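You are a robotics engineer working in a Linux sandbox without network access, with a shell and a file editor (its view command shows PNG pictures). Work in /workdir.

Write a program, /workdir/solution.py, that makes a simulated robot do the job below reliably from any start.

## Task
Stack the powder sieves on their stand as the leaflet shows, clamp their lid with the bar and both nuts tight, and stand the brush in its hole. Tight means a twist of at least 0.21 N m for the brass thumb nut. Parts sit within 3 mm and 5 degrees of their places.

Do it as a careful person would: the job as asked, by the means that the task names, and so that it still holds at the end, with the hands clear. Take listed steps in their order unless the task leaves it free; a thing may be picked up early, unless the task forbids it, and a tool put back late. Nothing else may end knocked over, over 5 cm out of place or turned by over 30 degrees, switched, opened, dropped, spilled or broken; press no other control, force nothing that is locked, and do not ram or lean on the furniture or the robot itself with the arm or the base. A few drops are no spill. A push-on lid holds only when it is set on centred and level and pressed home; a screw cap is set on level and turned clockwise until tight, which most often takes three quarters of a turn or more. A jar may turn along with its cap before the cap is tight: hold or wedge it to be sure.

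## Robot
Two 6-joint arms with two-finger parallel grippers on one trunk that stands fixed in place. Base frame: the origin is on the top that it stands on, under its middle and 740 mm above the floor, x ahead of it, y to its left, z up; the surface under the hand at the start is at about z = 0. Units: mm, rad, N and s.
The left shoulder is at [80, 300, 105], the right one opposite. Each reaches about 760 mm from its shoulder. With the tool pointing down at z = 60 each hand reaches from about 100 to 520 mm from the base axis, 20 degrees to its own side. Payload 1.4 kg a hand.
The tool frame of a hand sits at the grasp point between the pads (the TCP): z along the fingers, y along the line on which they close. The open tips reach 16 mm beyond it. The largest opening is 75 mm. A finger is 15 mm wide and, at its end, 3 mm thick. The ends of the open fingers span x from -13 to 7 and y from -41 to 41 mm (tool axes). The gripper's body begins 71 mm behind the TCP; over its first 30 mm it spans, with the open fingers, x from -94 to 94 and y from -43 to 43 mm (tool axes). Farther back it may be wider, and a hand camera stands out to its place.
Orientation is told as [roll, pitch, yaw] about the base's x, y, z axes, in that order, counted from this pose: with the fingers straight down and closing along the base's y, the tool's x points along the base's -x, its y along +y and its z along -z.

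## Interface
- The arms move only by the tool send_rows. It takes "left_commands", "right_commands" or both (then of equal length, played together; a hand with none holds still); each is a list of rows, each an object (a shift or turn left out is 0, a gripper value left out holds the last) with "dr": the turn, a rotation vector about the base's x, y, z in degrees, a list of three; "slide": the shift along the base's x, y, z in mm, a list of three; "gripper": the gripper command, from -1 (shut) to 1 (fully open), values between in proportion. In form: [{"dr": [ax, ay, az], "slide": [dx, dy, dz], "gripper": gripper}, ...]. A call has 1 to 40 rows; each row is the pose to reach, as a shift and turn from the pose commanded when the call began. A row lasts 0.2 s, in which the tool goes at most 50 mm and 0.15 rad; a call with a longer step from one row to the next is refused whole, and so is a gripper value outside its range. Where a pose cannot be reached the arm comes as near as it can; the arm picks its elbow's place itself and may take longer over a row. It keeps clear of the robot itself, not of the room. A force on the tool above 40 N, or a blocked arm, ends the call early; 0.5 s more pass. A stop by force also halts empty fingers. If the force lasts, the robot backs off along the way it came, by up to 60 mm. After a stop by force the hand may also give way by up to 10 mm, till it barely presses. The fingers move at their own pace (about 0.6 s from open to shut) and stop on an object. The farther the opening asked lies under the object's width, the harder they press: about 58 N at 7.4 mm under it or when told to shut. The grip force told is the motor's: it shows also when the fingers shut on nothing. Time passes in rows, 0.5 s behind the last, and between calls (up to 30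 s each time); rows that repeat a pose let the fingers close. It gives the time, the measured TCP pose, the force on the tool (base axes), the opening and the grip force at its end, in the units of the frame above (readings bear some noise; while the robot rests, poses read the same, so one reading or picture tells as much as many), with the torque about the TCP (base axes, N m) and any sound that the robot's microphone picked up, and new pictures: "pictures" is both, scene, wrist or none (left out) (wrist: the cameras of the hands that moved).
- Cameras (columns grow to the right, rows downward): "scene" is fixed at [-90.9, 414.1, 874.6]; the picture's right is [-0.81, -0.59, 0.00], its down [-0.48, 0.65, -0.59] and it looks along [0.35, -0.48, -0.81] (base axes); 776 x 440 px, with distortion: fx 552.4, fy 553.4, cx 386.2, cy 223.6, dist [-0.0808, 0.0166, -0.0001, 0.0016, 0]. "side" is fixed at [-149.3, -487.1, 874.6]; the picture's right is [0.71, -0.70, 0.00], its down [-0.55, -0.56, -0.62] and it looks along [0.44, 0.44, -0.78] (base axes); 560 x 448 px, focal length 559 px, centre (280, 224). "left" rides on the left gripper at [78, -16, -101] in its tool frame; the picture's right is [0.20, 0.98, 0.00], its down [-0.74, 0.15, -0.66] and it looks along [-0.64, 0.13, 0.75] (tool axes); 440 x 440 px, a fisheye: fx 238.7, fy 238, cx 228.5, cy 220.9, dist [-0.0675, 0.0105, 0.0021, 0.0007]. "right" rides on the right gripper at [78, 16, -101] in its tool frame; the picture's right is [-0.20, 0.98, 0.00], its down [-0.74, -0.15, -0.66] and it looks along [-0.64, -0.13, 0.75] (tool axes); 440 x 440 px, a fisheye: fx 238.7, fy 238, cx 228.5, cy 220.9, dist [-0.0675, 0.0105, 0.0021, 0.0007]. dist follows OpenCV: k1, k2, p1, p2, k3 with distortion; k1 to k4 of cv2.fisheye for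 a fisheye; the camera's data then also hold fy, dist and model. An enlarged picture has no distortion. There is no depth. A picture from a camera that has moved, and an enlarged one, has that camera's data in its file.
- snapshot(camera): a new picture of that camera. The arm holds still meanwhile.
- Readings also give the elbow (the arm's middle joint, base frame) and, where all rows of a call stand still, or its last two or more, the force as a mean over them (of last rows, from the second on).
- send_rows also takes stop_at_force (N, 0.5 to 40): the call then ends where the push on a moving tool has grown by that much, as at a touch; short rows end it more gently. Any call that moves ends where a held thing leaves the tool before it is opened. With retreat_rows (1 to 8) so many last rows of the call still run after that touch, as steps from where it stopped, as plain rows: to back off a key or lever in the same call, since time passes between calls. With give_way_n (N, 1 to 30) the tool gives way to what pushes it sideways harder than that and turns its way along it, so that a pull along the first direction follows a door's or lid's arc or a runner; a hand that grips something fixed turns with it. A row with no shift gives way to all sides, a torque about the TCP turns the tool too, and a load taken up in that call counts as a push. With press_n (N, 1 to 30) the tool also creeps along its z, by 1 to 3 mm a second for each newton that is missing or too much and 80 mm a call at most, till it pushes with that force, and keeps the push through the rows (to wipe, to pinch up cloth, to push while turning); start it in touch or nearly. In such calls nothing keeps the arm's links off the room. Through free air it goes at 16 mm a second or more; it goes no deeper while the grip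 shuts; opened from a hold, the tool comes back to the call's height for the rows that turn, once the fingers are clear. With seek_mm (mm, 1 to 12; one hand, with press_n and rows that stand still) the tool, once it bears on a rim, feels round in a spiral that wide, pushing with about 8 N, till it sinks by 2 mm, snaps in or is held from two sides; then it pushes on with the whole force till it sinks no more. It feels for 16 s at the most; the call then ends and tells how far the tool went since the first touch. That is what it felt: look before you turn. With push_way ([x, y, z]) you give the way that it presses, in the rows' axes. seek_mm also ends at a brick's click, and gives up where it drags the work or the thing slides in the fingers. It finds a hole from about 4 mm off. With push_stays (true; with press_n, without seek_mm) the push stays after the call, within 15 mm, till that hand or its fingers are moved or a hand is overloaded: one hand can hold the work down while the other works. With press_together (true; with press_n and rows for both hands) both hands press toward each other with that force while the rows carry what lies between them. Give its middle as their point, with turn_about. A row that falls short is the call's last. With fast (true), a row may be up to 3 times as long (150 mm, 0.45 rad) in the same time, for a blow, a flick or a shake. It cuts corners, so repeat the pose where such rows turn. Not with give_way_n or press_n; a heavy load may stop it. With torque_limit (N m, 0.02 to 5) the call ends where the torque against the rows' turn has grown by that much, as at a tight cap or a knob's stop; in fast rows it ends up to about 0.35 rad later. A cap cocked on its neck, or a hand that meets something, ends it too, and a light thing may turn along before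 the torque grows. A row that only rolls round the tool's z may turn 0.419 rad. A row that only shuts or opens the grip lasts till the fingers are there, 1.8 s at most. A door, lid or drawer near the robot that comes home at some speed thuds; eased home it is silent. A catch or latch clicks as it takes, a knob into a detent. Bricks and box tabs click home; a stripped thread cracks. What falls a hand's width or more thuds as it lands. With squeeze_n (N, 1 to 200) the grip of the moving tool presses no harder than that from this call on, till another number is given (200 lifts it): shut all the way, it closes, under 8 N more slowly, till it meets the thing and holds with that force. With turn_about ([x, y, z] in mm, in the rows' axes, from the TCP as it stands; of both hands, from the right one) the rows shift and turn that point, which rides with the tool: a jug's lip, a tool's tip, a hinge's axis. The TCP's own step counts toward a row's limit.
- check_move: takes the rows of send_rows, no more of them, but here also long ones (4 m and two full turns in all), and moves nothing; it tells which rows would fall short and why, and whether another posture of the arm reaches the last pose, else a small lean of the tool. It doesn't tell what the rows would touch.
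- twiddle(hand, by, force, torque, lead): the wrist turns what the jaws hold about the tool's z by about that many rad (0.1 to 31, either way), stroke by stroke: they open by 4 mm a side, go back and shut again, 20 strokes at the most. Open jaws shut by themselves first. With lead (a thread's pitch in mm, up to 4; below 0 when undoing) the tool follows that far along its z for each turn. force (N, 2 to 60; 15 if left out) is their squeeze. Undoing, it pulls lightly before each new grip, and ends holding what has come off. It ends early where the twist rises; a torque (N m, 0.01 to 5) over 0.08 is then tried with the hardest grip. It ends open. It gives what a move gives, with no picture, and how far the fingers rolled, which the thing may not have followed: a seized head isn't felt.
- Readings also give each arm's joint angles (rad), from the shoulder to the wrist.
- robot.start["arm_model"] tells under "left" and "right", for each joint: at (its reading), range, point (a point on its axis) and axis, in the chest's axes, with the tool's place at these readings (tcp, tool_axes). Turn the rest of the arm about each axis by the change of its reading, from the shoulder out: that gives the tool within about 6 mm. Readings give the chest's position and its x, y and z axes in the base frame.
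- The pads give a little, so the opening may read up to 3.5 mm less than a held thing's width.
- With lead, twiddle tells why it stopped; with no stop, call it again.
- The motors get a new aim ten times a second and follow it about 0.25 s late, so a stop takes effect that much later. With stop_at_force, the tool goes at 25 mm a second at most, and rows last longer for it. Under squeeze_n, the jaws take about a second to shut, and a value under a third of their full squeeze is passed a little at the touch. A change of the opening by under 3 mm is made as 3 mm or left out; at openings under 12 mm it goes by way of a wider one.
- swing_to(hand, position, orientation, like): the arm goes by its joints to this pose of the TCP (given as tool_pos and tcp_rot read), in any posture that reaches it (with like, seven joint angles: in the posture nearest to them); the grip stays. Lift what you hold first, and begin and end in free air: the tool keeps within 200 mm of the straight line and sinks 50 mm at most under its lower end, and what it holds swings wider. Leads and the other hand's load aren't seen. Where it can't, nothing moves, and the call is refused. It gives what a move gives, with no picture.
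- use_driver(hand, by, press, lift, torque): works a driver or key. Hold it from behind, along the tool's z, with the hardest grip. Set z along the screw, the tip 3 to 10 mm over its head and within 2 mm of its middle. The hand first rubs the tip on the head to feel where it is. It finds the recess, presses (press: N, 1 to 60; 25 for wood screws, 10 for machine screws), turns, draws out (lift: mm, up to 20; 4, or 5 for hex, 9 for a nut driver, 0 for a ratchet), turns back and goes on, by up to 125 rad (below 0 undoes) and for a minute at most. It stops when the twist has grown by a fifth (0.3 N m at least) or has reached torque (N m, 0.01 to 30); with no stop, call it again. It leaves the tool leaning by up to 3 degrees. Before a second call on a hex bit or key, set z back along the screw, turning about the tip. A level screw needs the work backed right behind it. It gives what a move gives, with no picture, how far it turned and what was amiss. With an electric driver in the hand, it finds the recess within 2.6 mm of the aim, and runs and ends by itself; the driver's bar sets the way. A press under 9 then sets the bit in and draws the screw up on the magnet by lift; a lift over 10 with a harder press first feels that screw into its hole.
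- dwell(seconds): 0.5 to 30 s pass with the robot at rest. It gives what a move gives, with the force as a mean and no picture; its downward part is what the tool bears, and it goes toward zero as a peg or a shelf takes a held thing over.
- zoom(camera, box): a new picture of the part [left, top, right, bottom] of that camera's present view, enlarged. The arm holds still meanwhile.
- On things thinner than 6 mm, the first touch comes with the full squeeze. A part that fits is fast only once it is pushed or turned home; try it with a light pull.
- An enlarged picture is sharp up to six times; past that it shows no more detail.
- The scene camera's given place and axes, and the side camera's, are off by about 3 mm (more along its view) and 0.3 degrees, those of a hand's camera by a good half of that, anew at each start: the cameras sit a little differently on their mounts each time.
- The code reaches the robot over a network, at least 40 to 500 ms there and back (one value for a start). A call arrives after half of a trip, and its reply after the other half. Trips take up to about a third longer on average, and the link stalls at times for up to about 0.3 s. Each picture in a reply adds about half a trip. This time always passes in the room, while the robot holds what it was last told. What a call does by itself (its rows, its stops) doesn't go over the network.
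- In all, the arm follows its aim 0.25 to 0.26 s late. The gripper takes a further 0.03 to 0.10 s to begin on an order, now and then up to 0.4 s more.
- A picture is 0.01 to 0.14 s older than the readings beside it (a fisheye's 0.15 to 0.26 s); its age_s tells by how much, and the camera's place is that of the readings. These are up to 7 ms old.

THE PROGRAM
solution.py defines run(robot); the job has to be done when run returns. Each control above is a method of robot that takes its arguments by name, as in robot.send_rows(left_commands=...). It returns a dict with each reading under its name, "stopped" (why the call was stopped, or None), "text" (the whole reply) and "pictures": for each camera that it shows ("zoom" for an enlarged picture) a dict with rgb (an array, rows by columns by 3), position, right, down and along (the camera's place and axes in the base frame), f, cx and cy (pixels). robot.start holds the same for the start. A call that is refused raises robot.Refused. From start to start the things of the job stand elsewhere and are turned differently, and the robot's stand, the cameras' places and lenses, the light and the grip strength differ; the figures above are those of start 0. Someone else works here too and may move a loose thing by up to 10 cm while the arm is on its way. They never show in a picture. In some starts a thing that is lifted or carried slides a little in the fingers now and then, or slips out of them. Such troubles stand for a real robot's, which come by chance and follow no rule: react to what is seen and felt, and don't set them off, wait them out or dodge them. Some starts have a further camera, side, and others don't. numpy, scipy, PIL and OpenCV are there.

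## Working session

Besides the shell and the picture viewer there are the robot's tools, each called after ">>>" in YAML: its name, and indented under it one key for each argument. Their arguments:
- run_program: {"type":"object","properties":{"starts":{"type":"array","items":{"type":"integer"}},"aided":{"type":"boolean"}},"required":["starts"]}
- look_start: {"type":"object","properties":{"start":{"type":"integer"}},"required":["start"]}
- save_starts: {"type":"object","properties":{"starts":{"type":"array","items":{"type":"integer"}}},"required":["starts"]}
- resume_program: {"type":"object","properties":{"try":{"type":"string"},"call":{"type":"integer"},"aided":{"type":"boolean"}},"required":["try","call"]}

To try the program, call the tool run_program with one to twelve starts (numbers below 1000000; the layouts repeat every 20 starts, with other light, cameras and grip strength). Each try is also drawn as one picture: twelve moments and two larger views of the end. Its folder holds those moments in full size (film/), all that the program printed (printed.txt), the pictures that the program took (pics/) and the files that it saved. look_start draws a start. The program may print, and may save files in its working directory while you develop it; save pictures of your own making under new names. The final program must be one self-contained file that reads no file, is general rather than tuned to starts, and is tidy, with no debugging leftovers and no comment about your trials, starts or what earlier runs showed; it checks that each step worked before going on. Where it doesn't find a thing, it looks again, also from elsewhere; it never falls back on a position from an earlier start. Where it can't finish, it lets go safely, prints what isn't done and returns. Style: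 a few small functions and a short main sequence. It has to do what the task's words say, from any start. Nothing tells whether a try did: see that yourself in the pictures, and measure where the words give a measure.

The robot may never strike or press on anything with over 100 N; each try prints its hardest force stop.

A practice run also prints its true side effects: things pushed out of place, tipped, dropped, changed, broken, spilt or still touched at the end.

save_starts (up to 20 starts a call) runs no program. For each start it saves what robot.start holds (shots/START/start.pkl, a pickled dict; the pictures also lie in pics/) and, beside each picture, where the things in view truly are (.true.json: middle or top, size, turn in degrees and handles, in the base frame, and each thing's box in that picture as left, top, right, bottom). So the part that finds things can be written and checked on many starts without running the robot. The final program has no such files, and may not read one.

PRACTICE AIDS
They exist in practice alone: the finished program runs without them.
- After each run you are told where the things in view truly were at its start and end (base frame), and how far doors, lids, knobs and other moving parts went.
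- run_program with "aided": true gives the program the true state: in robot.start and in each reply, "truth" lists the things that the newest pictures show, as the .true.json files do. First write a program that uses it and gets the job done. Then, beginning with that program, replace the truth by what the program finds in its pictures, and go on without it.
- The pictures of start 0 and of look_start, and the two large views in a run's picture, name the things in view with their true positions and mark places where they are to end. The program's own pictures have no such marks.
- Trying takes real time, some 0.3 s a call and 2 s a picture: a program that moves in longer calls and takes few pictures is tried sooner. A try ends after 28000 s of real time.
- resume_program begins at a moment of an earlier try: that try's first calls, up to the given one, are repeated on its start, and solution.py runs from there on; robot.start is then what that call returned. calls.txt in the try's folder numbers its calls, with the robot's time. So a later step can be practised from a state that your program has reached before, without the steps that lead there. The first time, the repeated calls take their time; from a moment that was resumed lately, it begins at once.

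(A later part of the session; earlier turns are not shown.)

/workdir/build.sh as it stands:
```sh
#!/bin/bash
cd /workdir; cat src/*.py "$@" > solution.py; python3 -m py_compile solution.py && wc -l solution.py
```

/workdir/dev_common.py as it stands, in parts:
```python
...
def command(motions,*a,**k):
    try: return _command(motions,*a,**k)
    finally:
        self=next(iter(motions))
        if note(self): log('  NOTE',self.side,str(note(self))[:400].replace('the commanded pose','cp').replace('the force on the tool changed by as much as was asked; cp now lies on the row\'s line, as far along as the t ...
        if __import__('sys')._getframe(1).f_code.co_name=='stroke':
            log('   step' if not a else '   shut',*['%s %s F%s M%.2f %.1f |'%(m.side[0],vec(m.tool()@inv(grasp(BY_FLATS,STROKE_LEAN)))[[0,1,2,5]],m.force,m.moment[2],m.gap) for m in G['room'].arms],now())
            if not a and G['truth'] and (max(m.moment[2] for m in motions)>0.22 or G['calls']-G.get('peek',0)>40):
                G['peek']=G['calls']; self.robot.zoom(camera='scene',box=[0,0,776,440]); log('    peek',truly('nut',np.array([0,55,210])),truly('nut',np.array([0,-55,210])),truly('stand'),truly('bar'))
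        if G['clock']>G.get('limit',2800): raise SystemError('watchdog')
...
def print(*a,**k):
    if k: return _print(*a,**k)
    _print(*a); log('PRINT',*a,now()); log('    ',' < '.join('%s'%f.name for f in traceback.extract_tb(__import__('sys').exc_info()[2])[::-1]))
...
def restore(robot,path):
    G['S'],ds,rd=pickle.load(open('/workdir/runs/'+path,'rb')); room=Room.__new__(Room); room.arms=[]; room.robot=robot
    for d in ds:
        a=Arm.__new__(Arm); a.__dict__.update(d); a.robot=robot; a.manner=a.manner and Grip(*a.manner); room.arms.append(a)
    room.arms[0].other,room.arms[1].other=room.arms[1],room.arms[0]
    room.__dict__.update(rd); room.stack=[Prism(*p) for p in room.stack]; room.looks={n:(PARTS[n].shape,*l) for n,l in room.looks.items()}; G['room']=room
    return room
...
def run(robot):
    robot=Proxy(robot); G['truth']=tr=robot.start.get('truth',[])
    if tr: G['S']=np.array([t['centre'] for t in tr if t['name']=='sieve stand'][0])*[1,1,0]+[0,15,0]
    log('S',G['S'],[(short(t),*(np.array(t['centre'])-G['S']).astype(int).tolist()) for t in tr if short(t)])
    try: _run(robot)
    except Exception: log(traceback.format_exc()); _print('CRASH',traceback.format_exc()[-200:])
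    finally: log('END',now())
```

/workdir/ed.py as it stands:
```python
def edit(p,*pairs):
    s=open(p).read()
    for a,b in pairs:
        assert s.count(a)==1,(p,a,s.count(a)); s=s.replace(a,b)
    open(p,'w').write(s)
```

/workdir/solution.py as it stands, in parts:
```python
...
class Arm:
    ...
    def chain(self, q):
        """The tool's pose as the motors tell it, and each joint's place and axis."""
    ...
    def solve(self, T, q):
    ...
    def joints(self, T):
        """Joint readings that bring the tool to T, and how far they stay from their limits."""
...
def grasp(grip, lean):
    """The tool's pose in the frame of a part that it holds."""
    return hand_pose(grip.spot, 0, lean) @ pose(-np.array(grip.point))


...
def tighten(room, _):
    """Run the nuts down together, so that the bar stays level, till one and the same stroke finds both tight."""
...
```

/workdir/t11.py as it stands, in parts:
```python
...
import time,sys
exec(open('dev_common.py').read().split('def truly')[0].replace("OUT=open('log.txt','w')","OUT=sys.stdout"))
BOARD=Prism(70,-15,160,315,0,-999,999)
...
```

```bash
cd /workdir; cat src/4_room.py src/5_finding.py
```

```text
# ---------------------------------------------------------------- the room

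FURNITURE = [(Shape([BOARD, *(Prism(0, y - 15, 999, 300, 0, 0, 120) for y in (-880, 880))], step=999), pose()),
             (Shape([Prism(100, 0, 100, 330, 0, -50, 285)], step=999), pose((246, 0, 0)) @ turn(Y, 20))]
MOUNTS = Shape([drum(50, 0, 50), drum(42, 0, 130, -8), drum(45, 0, 300, -50),
                drum(58, 0, 110, 60, 300), drum(58, 0, 110, 60, -300)])


class Room:
    """The two arms, what stands where, and the ways between it."""

    def __init__(self, robot):
        self.arms = left, right = Arm(robot, 'left'), Arm(robot, 'right')
        left.other, right.other, self.robot = right, left, robot
        self.stand, self.stack, self.last_seen = pose(), [], None
        self.loose, self.things, self.looks = list(PARTS), {}, {}

    def lost(self):
        return [name for name in self.loose if name not in (*self.things, *(arm.load for arm in self.arms))]

    def route(self, name):
        """The part's route onto the stand as that stands now."""
        route = PARTS[name].route
        return route._replace(goal=self.stand @ route.goal, way=list(route.way @ self.stand[:3, :3].T))

    def solids(self, skip=()):
        things = [(PARTS[name].shape, T) for name, T in self.things.items() if name not in skip]
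        return [(stand_shape(*self.stack), self.stand), *things]

    def clearances(self, arm, q, gap, skip=(), others=None):
        """The room between the arm at these joint angles and the table, each thing and the robot itself."""
        points, radii = arm.placed(q, gap, skip)
        gaps = [points[..., 2]] + [shape.distance(apply(inv(T), points)) for shape, T in FURNITURE + self.solids(skip)]
        balls, sizes = arm.other.placed(arm.other.q if others is None else others, arm.other.gap, skip)
        gaps.append(np.min([cKDTree(balls[..., sizes == size, :].reshape(-1, 3)).query(points, 1, 0.05, 2, 160)[0]
                            - size - 25 for size in np.unique(sizes)], 0).clip(None, 999))
        mounts = MOUNTS.distance(points - arm.base)
        points, _, pivots = arm.body(q, gap, skip)
        hand, bone = points - pivots[..., 1:2, :], unit(pivots[..., 2:3, :] - pivots[..., 1:2, :])
        upper_arm = norm(hand - np.maximum((hand * bone).sum(-1, keepdims=True), 0) * bone, axis=-1) - 52
        upper_arm[..., -12:] = 999
        return (np.stack([*gaps, mounts, upper_arm], -2) - radii).min(-1) * ([1] * len(gaps) + [2, 3])

    def ease(self, arm, poses, gap, floor=0, **options):
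        """How easily the hand follows each row of poses from each of them on; it needs most room where it comes in."""
        q, margin = arm.joints(poses)
        room, good = np.zeros(margin.shape), np.minimum(margin, margin[:, -1:]) > 0
        if good.any():
            gaps = self.clearances(arm, q[good], gap, **options)
            room[good] = np.minimum(gaps.min(1), gaps[:, 0] - floor)
        onward = np.minimum.accumulate(np.minimum(120 * margin, room + 5)[:, ::-1], 1)[:, ::-1]
        return np.minimum(onward, 0.4 * room + 5)

    def ways(self, arm, ends, wish):
        """Free ways between two sets of joint angles, the shortest first, with so much room to spare."""
        spare = self.clearances(arm, ends, arm.gap)
        wishes = wish + np.eye(spare.shape[1])[0] * (100 if self.lost() else 38)

        def roomy(q):
            near_ends = (spare[:, None] + 20 * norm(q - ends[:, None], axis=2, keepdims=True)).min(0)
            return (self.clearances(arm, q, arm.gap) > np.minimum(wishes, near_ends) - 2).all(1)

        @lru_cache(None)
        def free(i, j):
            q = np.linspace(stops[i], stops[j], 4 + int(abs(stops[i] - stops[j]).max() / 0.04))
            return all(roomy(q[k::4]).all() for k in (2, 0, 1, 3))

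        near = ends[0] + CHANCE.uniform(-1, 2, (90, 1)).clip(0, 1) * (ends[1] - ends[0])
        pull = CHANCE.uniform(0, 1.1, (len(near), 1)) * CHANCE.uniform(0.6, 1.2, near.shape)
        stops = (near + pull * (raised(near) - near) + CHANCE.normal(0, 0.08, near.shape)).clip(*arm.limits + [[0.05], [-0.05]])
        stops = np.vstack([ends, raised(ends), stops[roomy(stops)]])
        lengths = norm(stops[:, None] - stops, axis=2)
        pairs = sorted(permutations(range(len(stops)), 2), key=lambda ij: lengths[(0, *ij), (*ij, 1)].sum())
        for i, j in islice(((i, j) for i, j in pairs if free(0, i) and free(j, 1)), 300):
            if free(i, j):
                yield stops[[i, j, 1]]

    def travel(self, arm, T):
        """Bring the tool to T; the tighter the way, the slower."""
        arm.drift = pose()
        goal, margin = arm.joints(T)
        if min(self.clearances(arm, goal, arm.gap).min(), margin) < 0 or not arm.can_reach(goal):
            raise NoWay('there is no room for the hand')
        for wish in (25, 25, 15, 8):
            for way in islice(self.ways(arm, np.array([arm.q, goal]), wish), 8):
                if arm.can_follow(way):
                    return arm.follow(way, wish + 5)
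        raise NoWay('there is no free way')

    def park(self, *arms):
        """Bring the hands out of the way; one that is hemmed in goes after the other."""
        for excused, arm in product((NoWay, ()), arms):
            arm.drift = pose()
            if norm((arm.tool() - arm.home())[:3, 3]) > 30:
                with suppress(excused):
                    self.travel(arm, arm.home())


# ---------------------------------------------------------------- finding

RESTS = {BAR: [turn(Z, yaw) @ lift(8) for yaw in range(0, 180, 10)],
         BRUSH: [pose(), *(turn(Z, yaw) @ turn(X, 5) for yaw in range(0, 360, 90))]}


def sight_stand(arm, view, shape, guesses, doubt=1):
    """The stand's pose, if it shows near one of the guesses."""
    slack = np.repeat([10, 0.035], 3)
    T, share = max((view.search(shape, T, doubt * slack, T @ lift(80), 2) for T in guesses), key=lambda found: found[1])
    if share > 0.35:
        T, share = arm.look(apply(T, shape.points), 10).search(shape, T, slack, T @ lift(80))
        if share > 0.5:
            return T


def get_bearings(room, arm, view):
    """Teach the arm its errors by a look at the stand, if that shows."""
    spots = [(0, 0, 0)] if arm.sightings else product((-30, 30), (-90, 0, 90), [0])
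    T = sight_stand(arm, view, stand_shape(), map(pose, spots), 1 if len(arm.sightings) > 1 else 3)
    if T is not None:
        arm.drift = inv(T) @ arm.drift
        arm.learn()


def calibrate(room, arm):
    """Raise the hand and look at the stand from several sides."""
    arm.follow(arm.joints([arm.beside(395, 300, 165, 0, 8), arm.home()])[0])
    for place in ((240, 200, 295, -45, 36), (170, 170, 300, -25, 42), (250, 290, 280, -60, 33), (330, 300, 290, -80, 36)):
        arm.drift = pose()
        arm.follow([arm.joints(arm.beside(*place))[0]])
        get_bearings(room, arm, arm.look())
    arm.follow([arm.joints(arm.home())[0]])
    if not arm.sightings:
        raise Trouble('the stand is not to be seen')


def table_top(room, step):
    """A grid of the spots where a loose part may lie."""
    base = room.arms[0].base * (1, 1, 0)
    spots = np.array(list(product(np.arange(50, 560, step), np.arange(-500, 500, step), [0]))) + base
    return spots[(MOUNTS.distance(spots - base + 20 * Z) > 15) & (spots[:, 0] < 235)
                 & (stand_shape().distance(apply(inv(room.stand), spots + 45 * Z)) > 10)]


def resting(room, spots, rests):
    """The poses in which a part may lie at these spots: flat, or tipped over the board's edge."""
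    beyond, *beside = (BOARD.distance(spots + step - 99 * Z) for step in (0, X, Y))
    hinges = unit(np.c_[beyond - beside[1], beside[0] - beyond, 0 * beyond])
    edge = (abs(beyond - 12) < 30) & (hinges[:, 1] < 0.9)
    on_plate = PLATE.distance(apply(inv(room.stand), spots + 22 * Z)) < 0
    places = [spots + np.outer(np.where(on_plate, PLATE_TOP, BOARD_TOP * (beyond < 5)), Z), *[spots[edge] + 8 * Z] * 2]
    poses = np.tile(pose(), (sum(map(len, places)), 1, 1))
    poses[:, :3, 3], poses[:, :3, :3] = np.vstack(places), rot(np.vstack([0 * hinges, 0.25 * hinges[edge], 0.47 * hinges[edge]]))
    return np.vstack([poses @ rest for rest in rests])


def in_sight(view, spots, tools=pose()):
    """Which spots show well in the view, when it is carried along with these poses."""
    rays = (tools @ view.camera)[..., None, :3, 3] - spots
    seen = view.shows((spots - tools[..., None, :3, 3]) @ tools[..., :3, :3])
    return seen & (norm(rays, axis=-1) < 460) & (unit(rays)[..., 2] > 0.6)


def go_and_look(room, spots, weights):
    """Bring a hand to where its camera takes in the most of these spots; gives that arm."""
    options = []
    for arm in room.arms:
        arm.drift = pose()
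        tools = arm.tool(CHANCE.uniform((-1.4, -0.9, 0.5, 0.7, 0.9, -1.9), (1.4, 0.8, 2, 1.48, 2.24, 1.9), (5000, 6)))
        x, y, z = (tools[:, :3, 3] - arm.base).T
        tools = tools[(x > 90) & (abs(y * arm.sign - 220) < 220) & (abs(z - 240) < 100) & ((tools @ arm.mount)[:, 2, 2] < -0.5)]
        cover = in_sight(View(arm.lens, arm.mount).without(*hand_parts(75)), spots, tools) @ weights
        best = np.argsort(-cover)[:60]
        options += [(cover[i], arm, tools[i]) for i in best[room.ease(arm, tools[best, None], 75, floor=100)[:, 0] > 13]]
    for _, arm, T in sorted(options, key=lambda option: -option[0])[:20]:
        with suppress(NoWay):
            arm.open(75)
            room.travel(arm, T)
            return arm
    raise Trouble('there is no place to look from')


def check_stand(room):
    """Look whether the stand has been moved, and if so, to where."""
    shape = stand_shape(*room.stack)
    for _ in range(4):
        arm = go_and_look(room, spots := apply(room.stand, PLATE.rim(PLATE_TOP) * (1.5, 1.5, 1)), np.ones(len(spots)))
        view = arm.look()
        T = sight_stand(arm, view, shape, [room.stand])
        if T is None:
            T = sight_stand(arm, view, shape, [room.stand @ pose((x, y, 0)) @ turn(Z, yaw) for x, y, yaw
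                                               in product((-70, 0, 70), (-70, 0, 70), (-20, 0, 20))], 2)
        if T is not None:
            shift = difference(T, room.stand) * (1, 1, 0, 0, 0, 1)
            if norm(shift / (8, 8, 1, 1, 1, 0.05)) > 1:
                room.stand = pose(shift[:3]) @ room.stand @ moved(shift * (0, 0, 0, 0, 0, 1))
            return
    raise Trouble('the stand is not to be seen')


def mismatch(name, shape, tint, mesh=0):
    """How ill a shape, colour and floor suit the part; under 1 it may be that part."""
    seen, wanted = (np.log(np.add(colour, 0.04 + 0.15 * max(colour))) for colour in (tint, PARTS[name].colour))
    error = seen - wanted
    floor = np.clip({'pan': 1.5, 'white': -1.5}.get(name, 0) * mesh, -0.3, 1)
    return np.hypot(error.mean() / 0.7, norm(error - error.mean()) / 0.42) + floor + 9 * (shape is not PARTS[name].shape)


def candidates(room, arm, view, name):
    """Poses at which the picture seems to show a loose part of this one's shape."""
    part, spots = PARTS[name], table_top(room, 4)

    def likely(T):
        tint = view.tint(part, T, arm.white)
        return min(mismatch(other, part.shape, tint) for other in room.loose) < 1.3

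    poses = resting(room, spots[in_sight(view, spots + 25 * Z)], RESTS.get(part.shape, [pose()]))
    poses = np.vstack([poses, [room.route(room.loose[0]).goal @ pose((x, y, z))
                               for x, y, z in product(range(-8, 9, 4), range(-8, 9, 4), (0, 5))]])
    poses = poses[(unit(view.eye - poses[:, :3, 3]) * poses[:, :3, 2]).sum(1) > 0.45]
    scores, fits = view.scan(part.shape, poses), 0
    for _ in range(60):
        if fits == 10 or not scores.max(initial=0) > 0.15:
            return
        T = poses[scores.argmax()]
        scores[norm(poses[:, :3, 3] - T[:3, 3], axis=1) < 22] = 0
        if likely(T):
            fits += 1
            T, share = view.fit(part.shape, T, (5, 5, 5, *np.multiply(part.sway, (1, 1, 2))), reaches=(4, 3, 2, 2))
            if share > 0.7 * part.shape.sure and likely(T):
                yield T


def pick_out(room, arm, view):
    """Name the new parts that show in the view, each after a closer look."""
    board = table_top(room, 15) + BOARD_TOP * Z
    board = board[(BOARD.distance(board - 99 * Z) < -15) & view.shows(board)]
    if len(board) > 40:
        arm.white = np.percentile(view.sample(view.project(board)[None])[0], 60, axis=0)
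    found = [(T, room.looks[name]) for name, T in room.things.items()]

    def is_new(shape, T):
        solids = [(stand_shape(*room.stack), room.stand), *((look[0], other) for other, look in found)]
        return min(solid.distance(apply(inv(at) @ T, shape.points.mean(0))) for solid, at in solids) > 3

    for name in {PARTS[name].shape: name for name in room.lost()}.values():
        part = PARTS[name]
        for T in candidates(room, arm, view, name):
            if is_new(part.shape, T):
                close = arm.look(apply(T, part.shape.points), 14)
                T, share = close.search(part.shape, T, (5, 5, 5, *part.sway), tries=4)
                if share > part.shape.sure and is_new(part.shape, T):
                    sunk = max(-BOARD.distance(apply(T, part.shape.points)).min(), 0)
                    found.append((lift(sunk) @ T, (part.shape, close.tint(part, T, arm.white), close.mesh(T))))
    costs = np.reshape([[mismatch(name, *look) + 1e-5 * norm((T - PARTS[name].route.goal)[:2, 3]) for name in room.loose]
                        for T, look in found], (-1, len(room.loose)))
    pairs = [(room.loose[j], found[i]) for i, j in zip(*linear_sum_assignment(np.minimum(costs, 1))) if costs[i, j] < 1]
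    room.things, room.looks = ({name: entry[k] for name, entry in pairs} for k in (0, 1))


def find(room):
    """Look over the table, first near where a part went missing, till all loose parts are found."""
    spots, near = table_top(room, 30) + 25 * Z, room.last_seen
    weights = np.ones(len(spots))
    if near is not None:
        spots = np.vstack([spots, *[room.route(room.loose[0]).goal[:3, 3] + 10 * Z] * 8])
        weights = 0.02 + np.exp(-(norm((spots - near)[:, :2], axis=1) / 130) ** 2)
    for _ in range(30):
        if room.lost():
            arm = go_and_look(room, spots, weights)
            view = arm.look()
            if near is None and view.shows(stand_shape().points).mean() > 0.7:
                get_bearings(room, arm, view)
                view = arm.look()
            pick_out(room, arm, view)
            weights[in_sight(view, spots)] *= 0.15
    if room.lost():
        raise Trouble('not found: ' + ', '.join(room.lost()))
```

```bash
cd /workdir; python3 - <<'E'
from ed import edit
edit('dev_common.py',("self.robot.zoom(camera='scene',box=[0,0,776,440])","self.robot.snapshot(camera='scene')"),("if not a and G['truth'] and","if not a and G.get('aided') and"),("    if tr: G['S']=","    G['aided']=bool(tr)\n    if tr: G['S']="))
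E
./build.sh dev_common.py; python3 - <<'E'
# offline smoke test of tighten with a fake robot
import solution as s, numpy as np, pickle
class R:
    class Refused(Exception): pass
    start={}
room=s.restore(R(),'033_start17/state_tightening_the_nuts.pkl')
import types
def fake(motions,grip=None,**k):
    for arm,poses in motions.items():
        rows=arm.rows(poses,grip)[arm.side+'_commands']
        last=np.zeros(6)
        for r in rows:
            v=np.r_[r['slide'],np.radians(r['dr'])]; d=v-last; last=v
            assert np.linalg.norm(d[:3])<50 and np.linalg.norm(d[3:])<0.15,(d,)
        arm.aim=arm.reading=poses[-1]; arm.q=arm.solve(poses[-1],arm.q)[0]
        if grip is not None: arm.gap=max(grip,25)
        N[arm.side]+=len(rows)
        arm.moment=[0,0,0.5 if N[arm.side]>(1200 if arm.sign>0 else 1300) else 0.1]
    N['calls']+=1
N={'left':0,'right':0,'calls':0}
s._command=fake
s.see=lambda arm,shape,T,*a,**k:T
def ci(room,name,arm,grip,lean,T,way):
    arm.q=arm.joints(T@s.grasp(grip,lean))[0]; arm.aim=arm.reading=arm.chain(arm.q)[0]; arm.manner=grip; arm.moment=[0,0,0]; return T
s.close_in=ci
print(s.tighten(room,''),N)
E
tail -22 log.txt | cut -c1-170
```

```text
1376 solution.py
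True {'left': 1250, 'right': 1337, 'calls': 283}
   step l [  0.2  54.7 207.6   0.2] F[1.5 1.4 3.6] M0.50 25.0 | r [  1.1 -53.6 207.3  74.5] F[-0.7  2.4 -0.2] M0.10 25.0 | [t0 c0 cpu5 03:23]
   step l [  0.2  54.7 207.6   0.2] F[1.5 1.4 3.6] M0.50 25.0 | r [  1.  -53.4 207.6  59.5] F[-0.7  2.4 -0.2] M0.10 25.0 | [t0 c0 cpu5 03:23]
   step l [  0.2  54.7 207.6   0.2] F[1.5 1.4 3.6] M0.50 25.0 | r [ -0.6 -55.2 206.2  44.5] F[-0.7  2.4 -0.2] M0.10 25.0 | [t0 c0 cpu5 03:23]
   step l [  0.2  54.7 207.6   0.2] F[1.5 1.4 3.6] M0.50 25.0 | r [  0.1 -54.3 206.9  29.5] F[-0.7  2.4 -0.2] M0.10 25.0 | [t0 c0 cpu5 03:23]
   step l [  0.2  54.7 207.6   0.2] F[1.5 1.4 3.6] M0.50 25.0 | r [  0.2 -54.2 206.9  14.5] F[-0.7  2.4 -0.2] M0.10 25.0 | [t0 c0 cpu5 03:23]
   step l [  0.2  54.7 207.6   0.2] F[1.5 1.4 3.6] M0.50 25.0 | r [  0.3 -54.1 206.9  -0.4] F[-0.7  2.4 -0.2] M0.10 25.0 | [t0 c0 cpu5 03:23]
   shut l [ -0.5  52.9 206.6  -0.7] F[1.5 1.4 3.6] M0.50 25.0 | r [ -0.6 -53.7 207.2  90.5] F[-0.7  2.4 -0.2] M0.10 25.0 | [t0 c0 cpu5 03:23]
   step l [ -0.5  52.9 206.6  -0.7] F[1.5 1.4 3.6] M0.50 25.0 | r [  1.1 -53.6 207.   74.5] F[-0.7  2.4 -0.2] M0.10 25.0 | [t0 c0 cpu5 03:23]
   step l [ -0.5  52.9 206.6  -0.7] F[1.5 1.4 3.6] M0.50 25.0 | r [  1.  -53.4 207.2  59.5] F[-0.7  2.4 -0.2] M0.10 25.0 | [t0 c0 cpu5 03:23]
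   step l [ -0.5  52.9 206.6  -0.7] F[1.5 1.4 3.6] M0.50 25.0 | r [ -0.6 -55.2 205.9  44.5] F[-0.7  2.4 -0.2] M0.10 25.0 | [t0 c0 cpu5 03:23]
   step l [ -0.5  52.9 206.6  -0.7] F[1.5 1.4 3.6] M0.50 25.0 | r [  0.1 -54.3 206.6  29.5] F[-0.7  2.4 -0.2] M0.10 25.0 | [t0 c0 cpu5 03:23]
   step l [ -0.5  52.9 206.6  -0.7] F[1.5 1.4 3.6] M0.50 25.0 | r [  0.2 -54.2 206.6  14.5] F[-0.7  2.4 -0.2] M0.10 25.0 | [t0 c0 cpu5 03:23]
   step l [ -0.5  52.9 206.6  -0.7] F[1.5 1.4 3.6] M0.50 25.0 | r [  0.3 -54.1 206.6  -0.4] F[-0.7  2.4 -0.2] M0.10 25.0 | [t0 c0 cpu5 03:23]
   shut l [  0.1  55.5 206.9   0.3] F[1.5 1.4 3.6] M0.50 25.0 | r [ -0.6 -53.7 206.9  90.5] F[-0.7  2.4 -0.2] M0.10 25.0 | [t0 c0 cpu5 03:23]
   step l [  0.1  55.5 206.9   0.3] F[1.5 1.4 3.6] M0.50 25.0 | r [  1.1 -53.6 206.7  74.5] F[-0.7  2.4 -0.2] M0.10 25.0 | [t0 c0 cpu5 03:23]
   step l [  0.1  55.5 206.9   0.3] F[1.5 1.4 3.6] M0.50 25.0 | r [  1.  -53.4 206.9  59.5] F[-0.7  2.4 -0.2] M0.10 25.0 | [t0 c0 cpu5 03:23]
   step l [  0.1  55.5 206.9   0.3] F[1.5 1.4 3.6] M0.50 25.0 | r [ -0.6 -55.2 205.6  44.5] F[-0.7  2.4 -0.2] M0.10 25.0 | [t0 c0 cpu5 03:23]
   step l [  0.1  55.5 206.9   0.3] F[1.5 1.4 3.6] M0.50 25.0 | r [  0.1 -54.3 206.3  29.5] F[-0.7  2.4 -0.2] M0.10 25.0 | [t0 c0 cpu5 03:23]
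   step l [  0.1  55.5 206.9   0.3] F[1.5 1.4 3.6] M0.50 25.0 | r [  0.2 -54.2 206.3  14.5] F[-0.7  2.4 -0.2] M0.10 25.0 | [t0 c0 cpu5 03:23]
   step l [  0.1  55.5 206.9   0.3] F[1.5 1.4 3.6] M0.50 25.0 | r [  0.3 -54.1 206.3  -0.4] F[-0.7  2.4 -0.2] M0.50 25.0 | [t0 c0 cpu5 03:23]
   shut l [  0.2  55.6 207.    0.3] F[1.5 1.4 3.6] M0.50 25.0 | r [ -0.6 -53.7 206.5  90.5] F[-0.7  2.4 -0.2] M0.50 25.0 | [t0 c0 cpu5 03:23]
   step l [ -0.2  52.8 207.1 -15.8] F[1.5 1.4 3.6] M0.50 25.0 | r [  1.1 -53.6 206.4  74.5] F[-0.7  2.4 -0.2] M0.50 25.0 | [t0 c0 cpu5 03:23]
```

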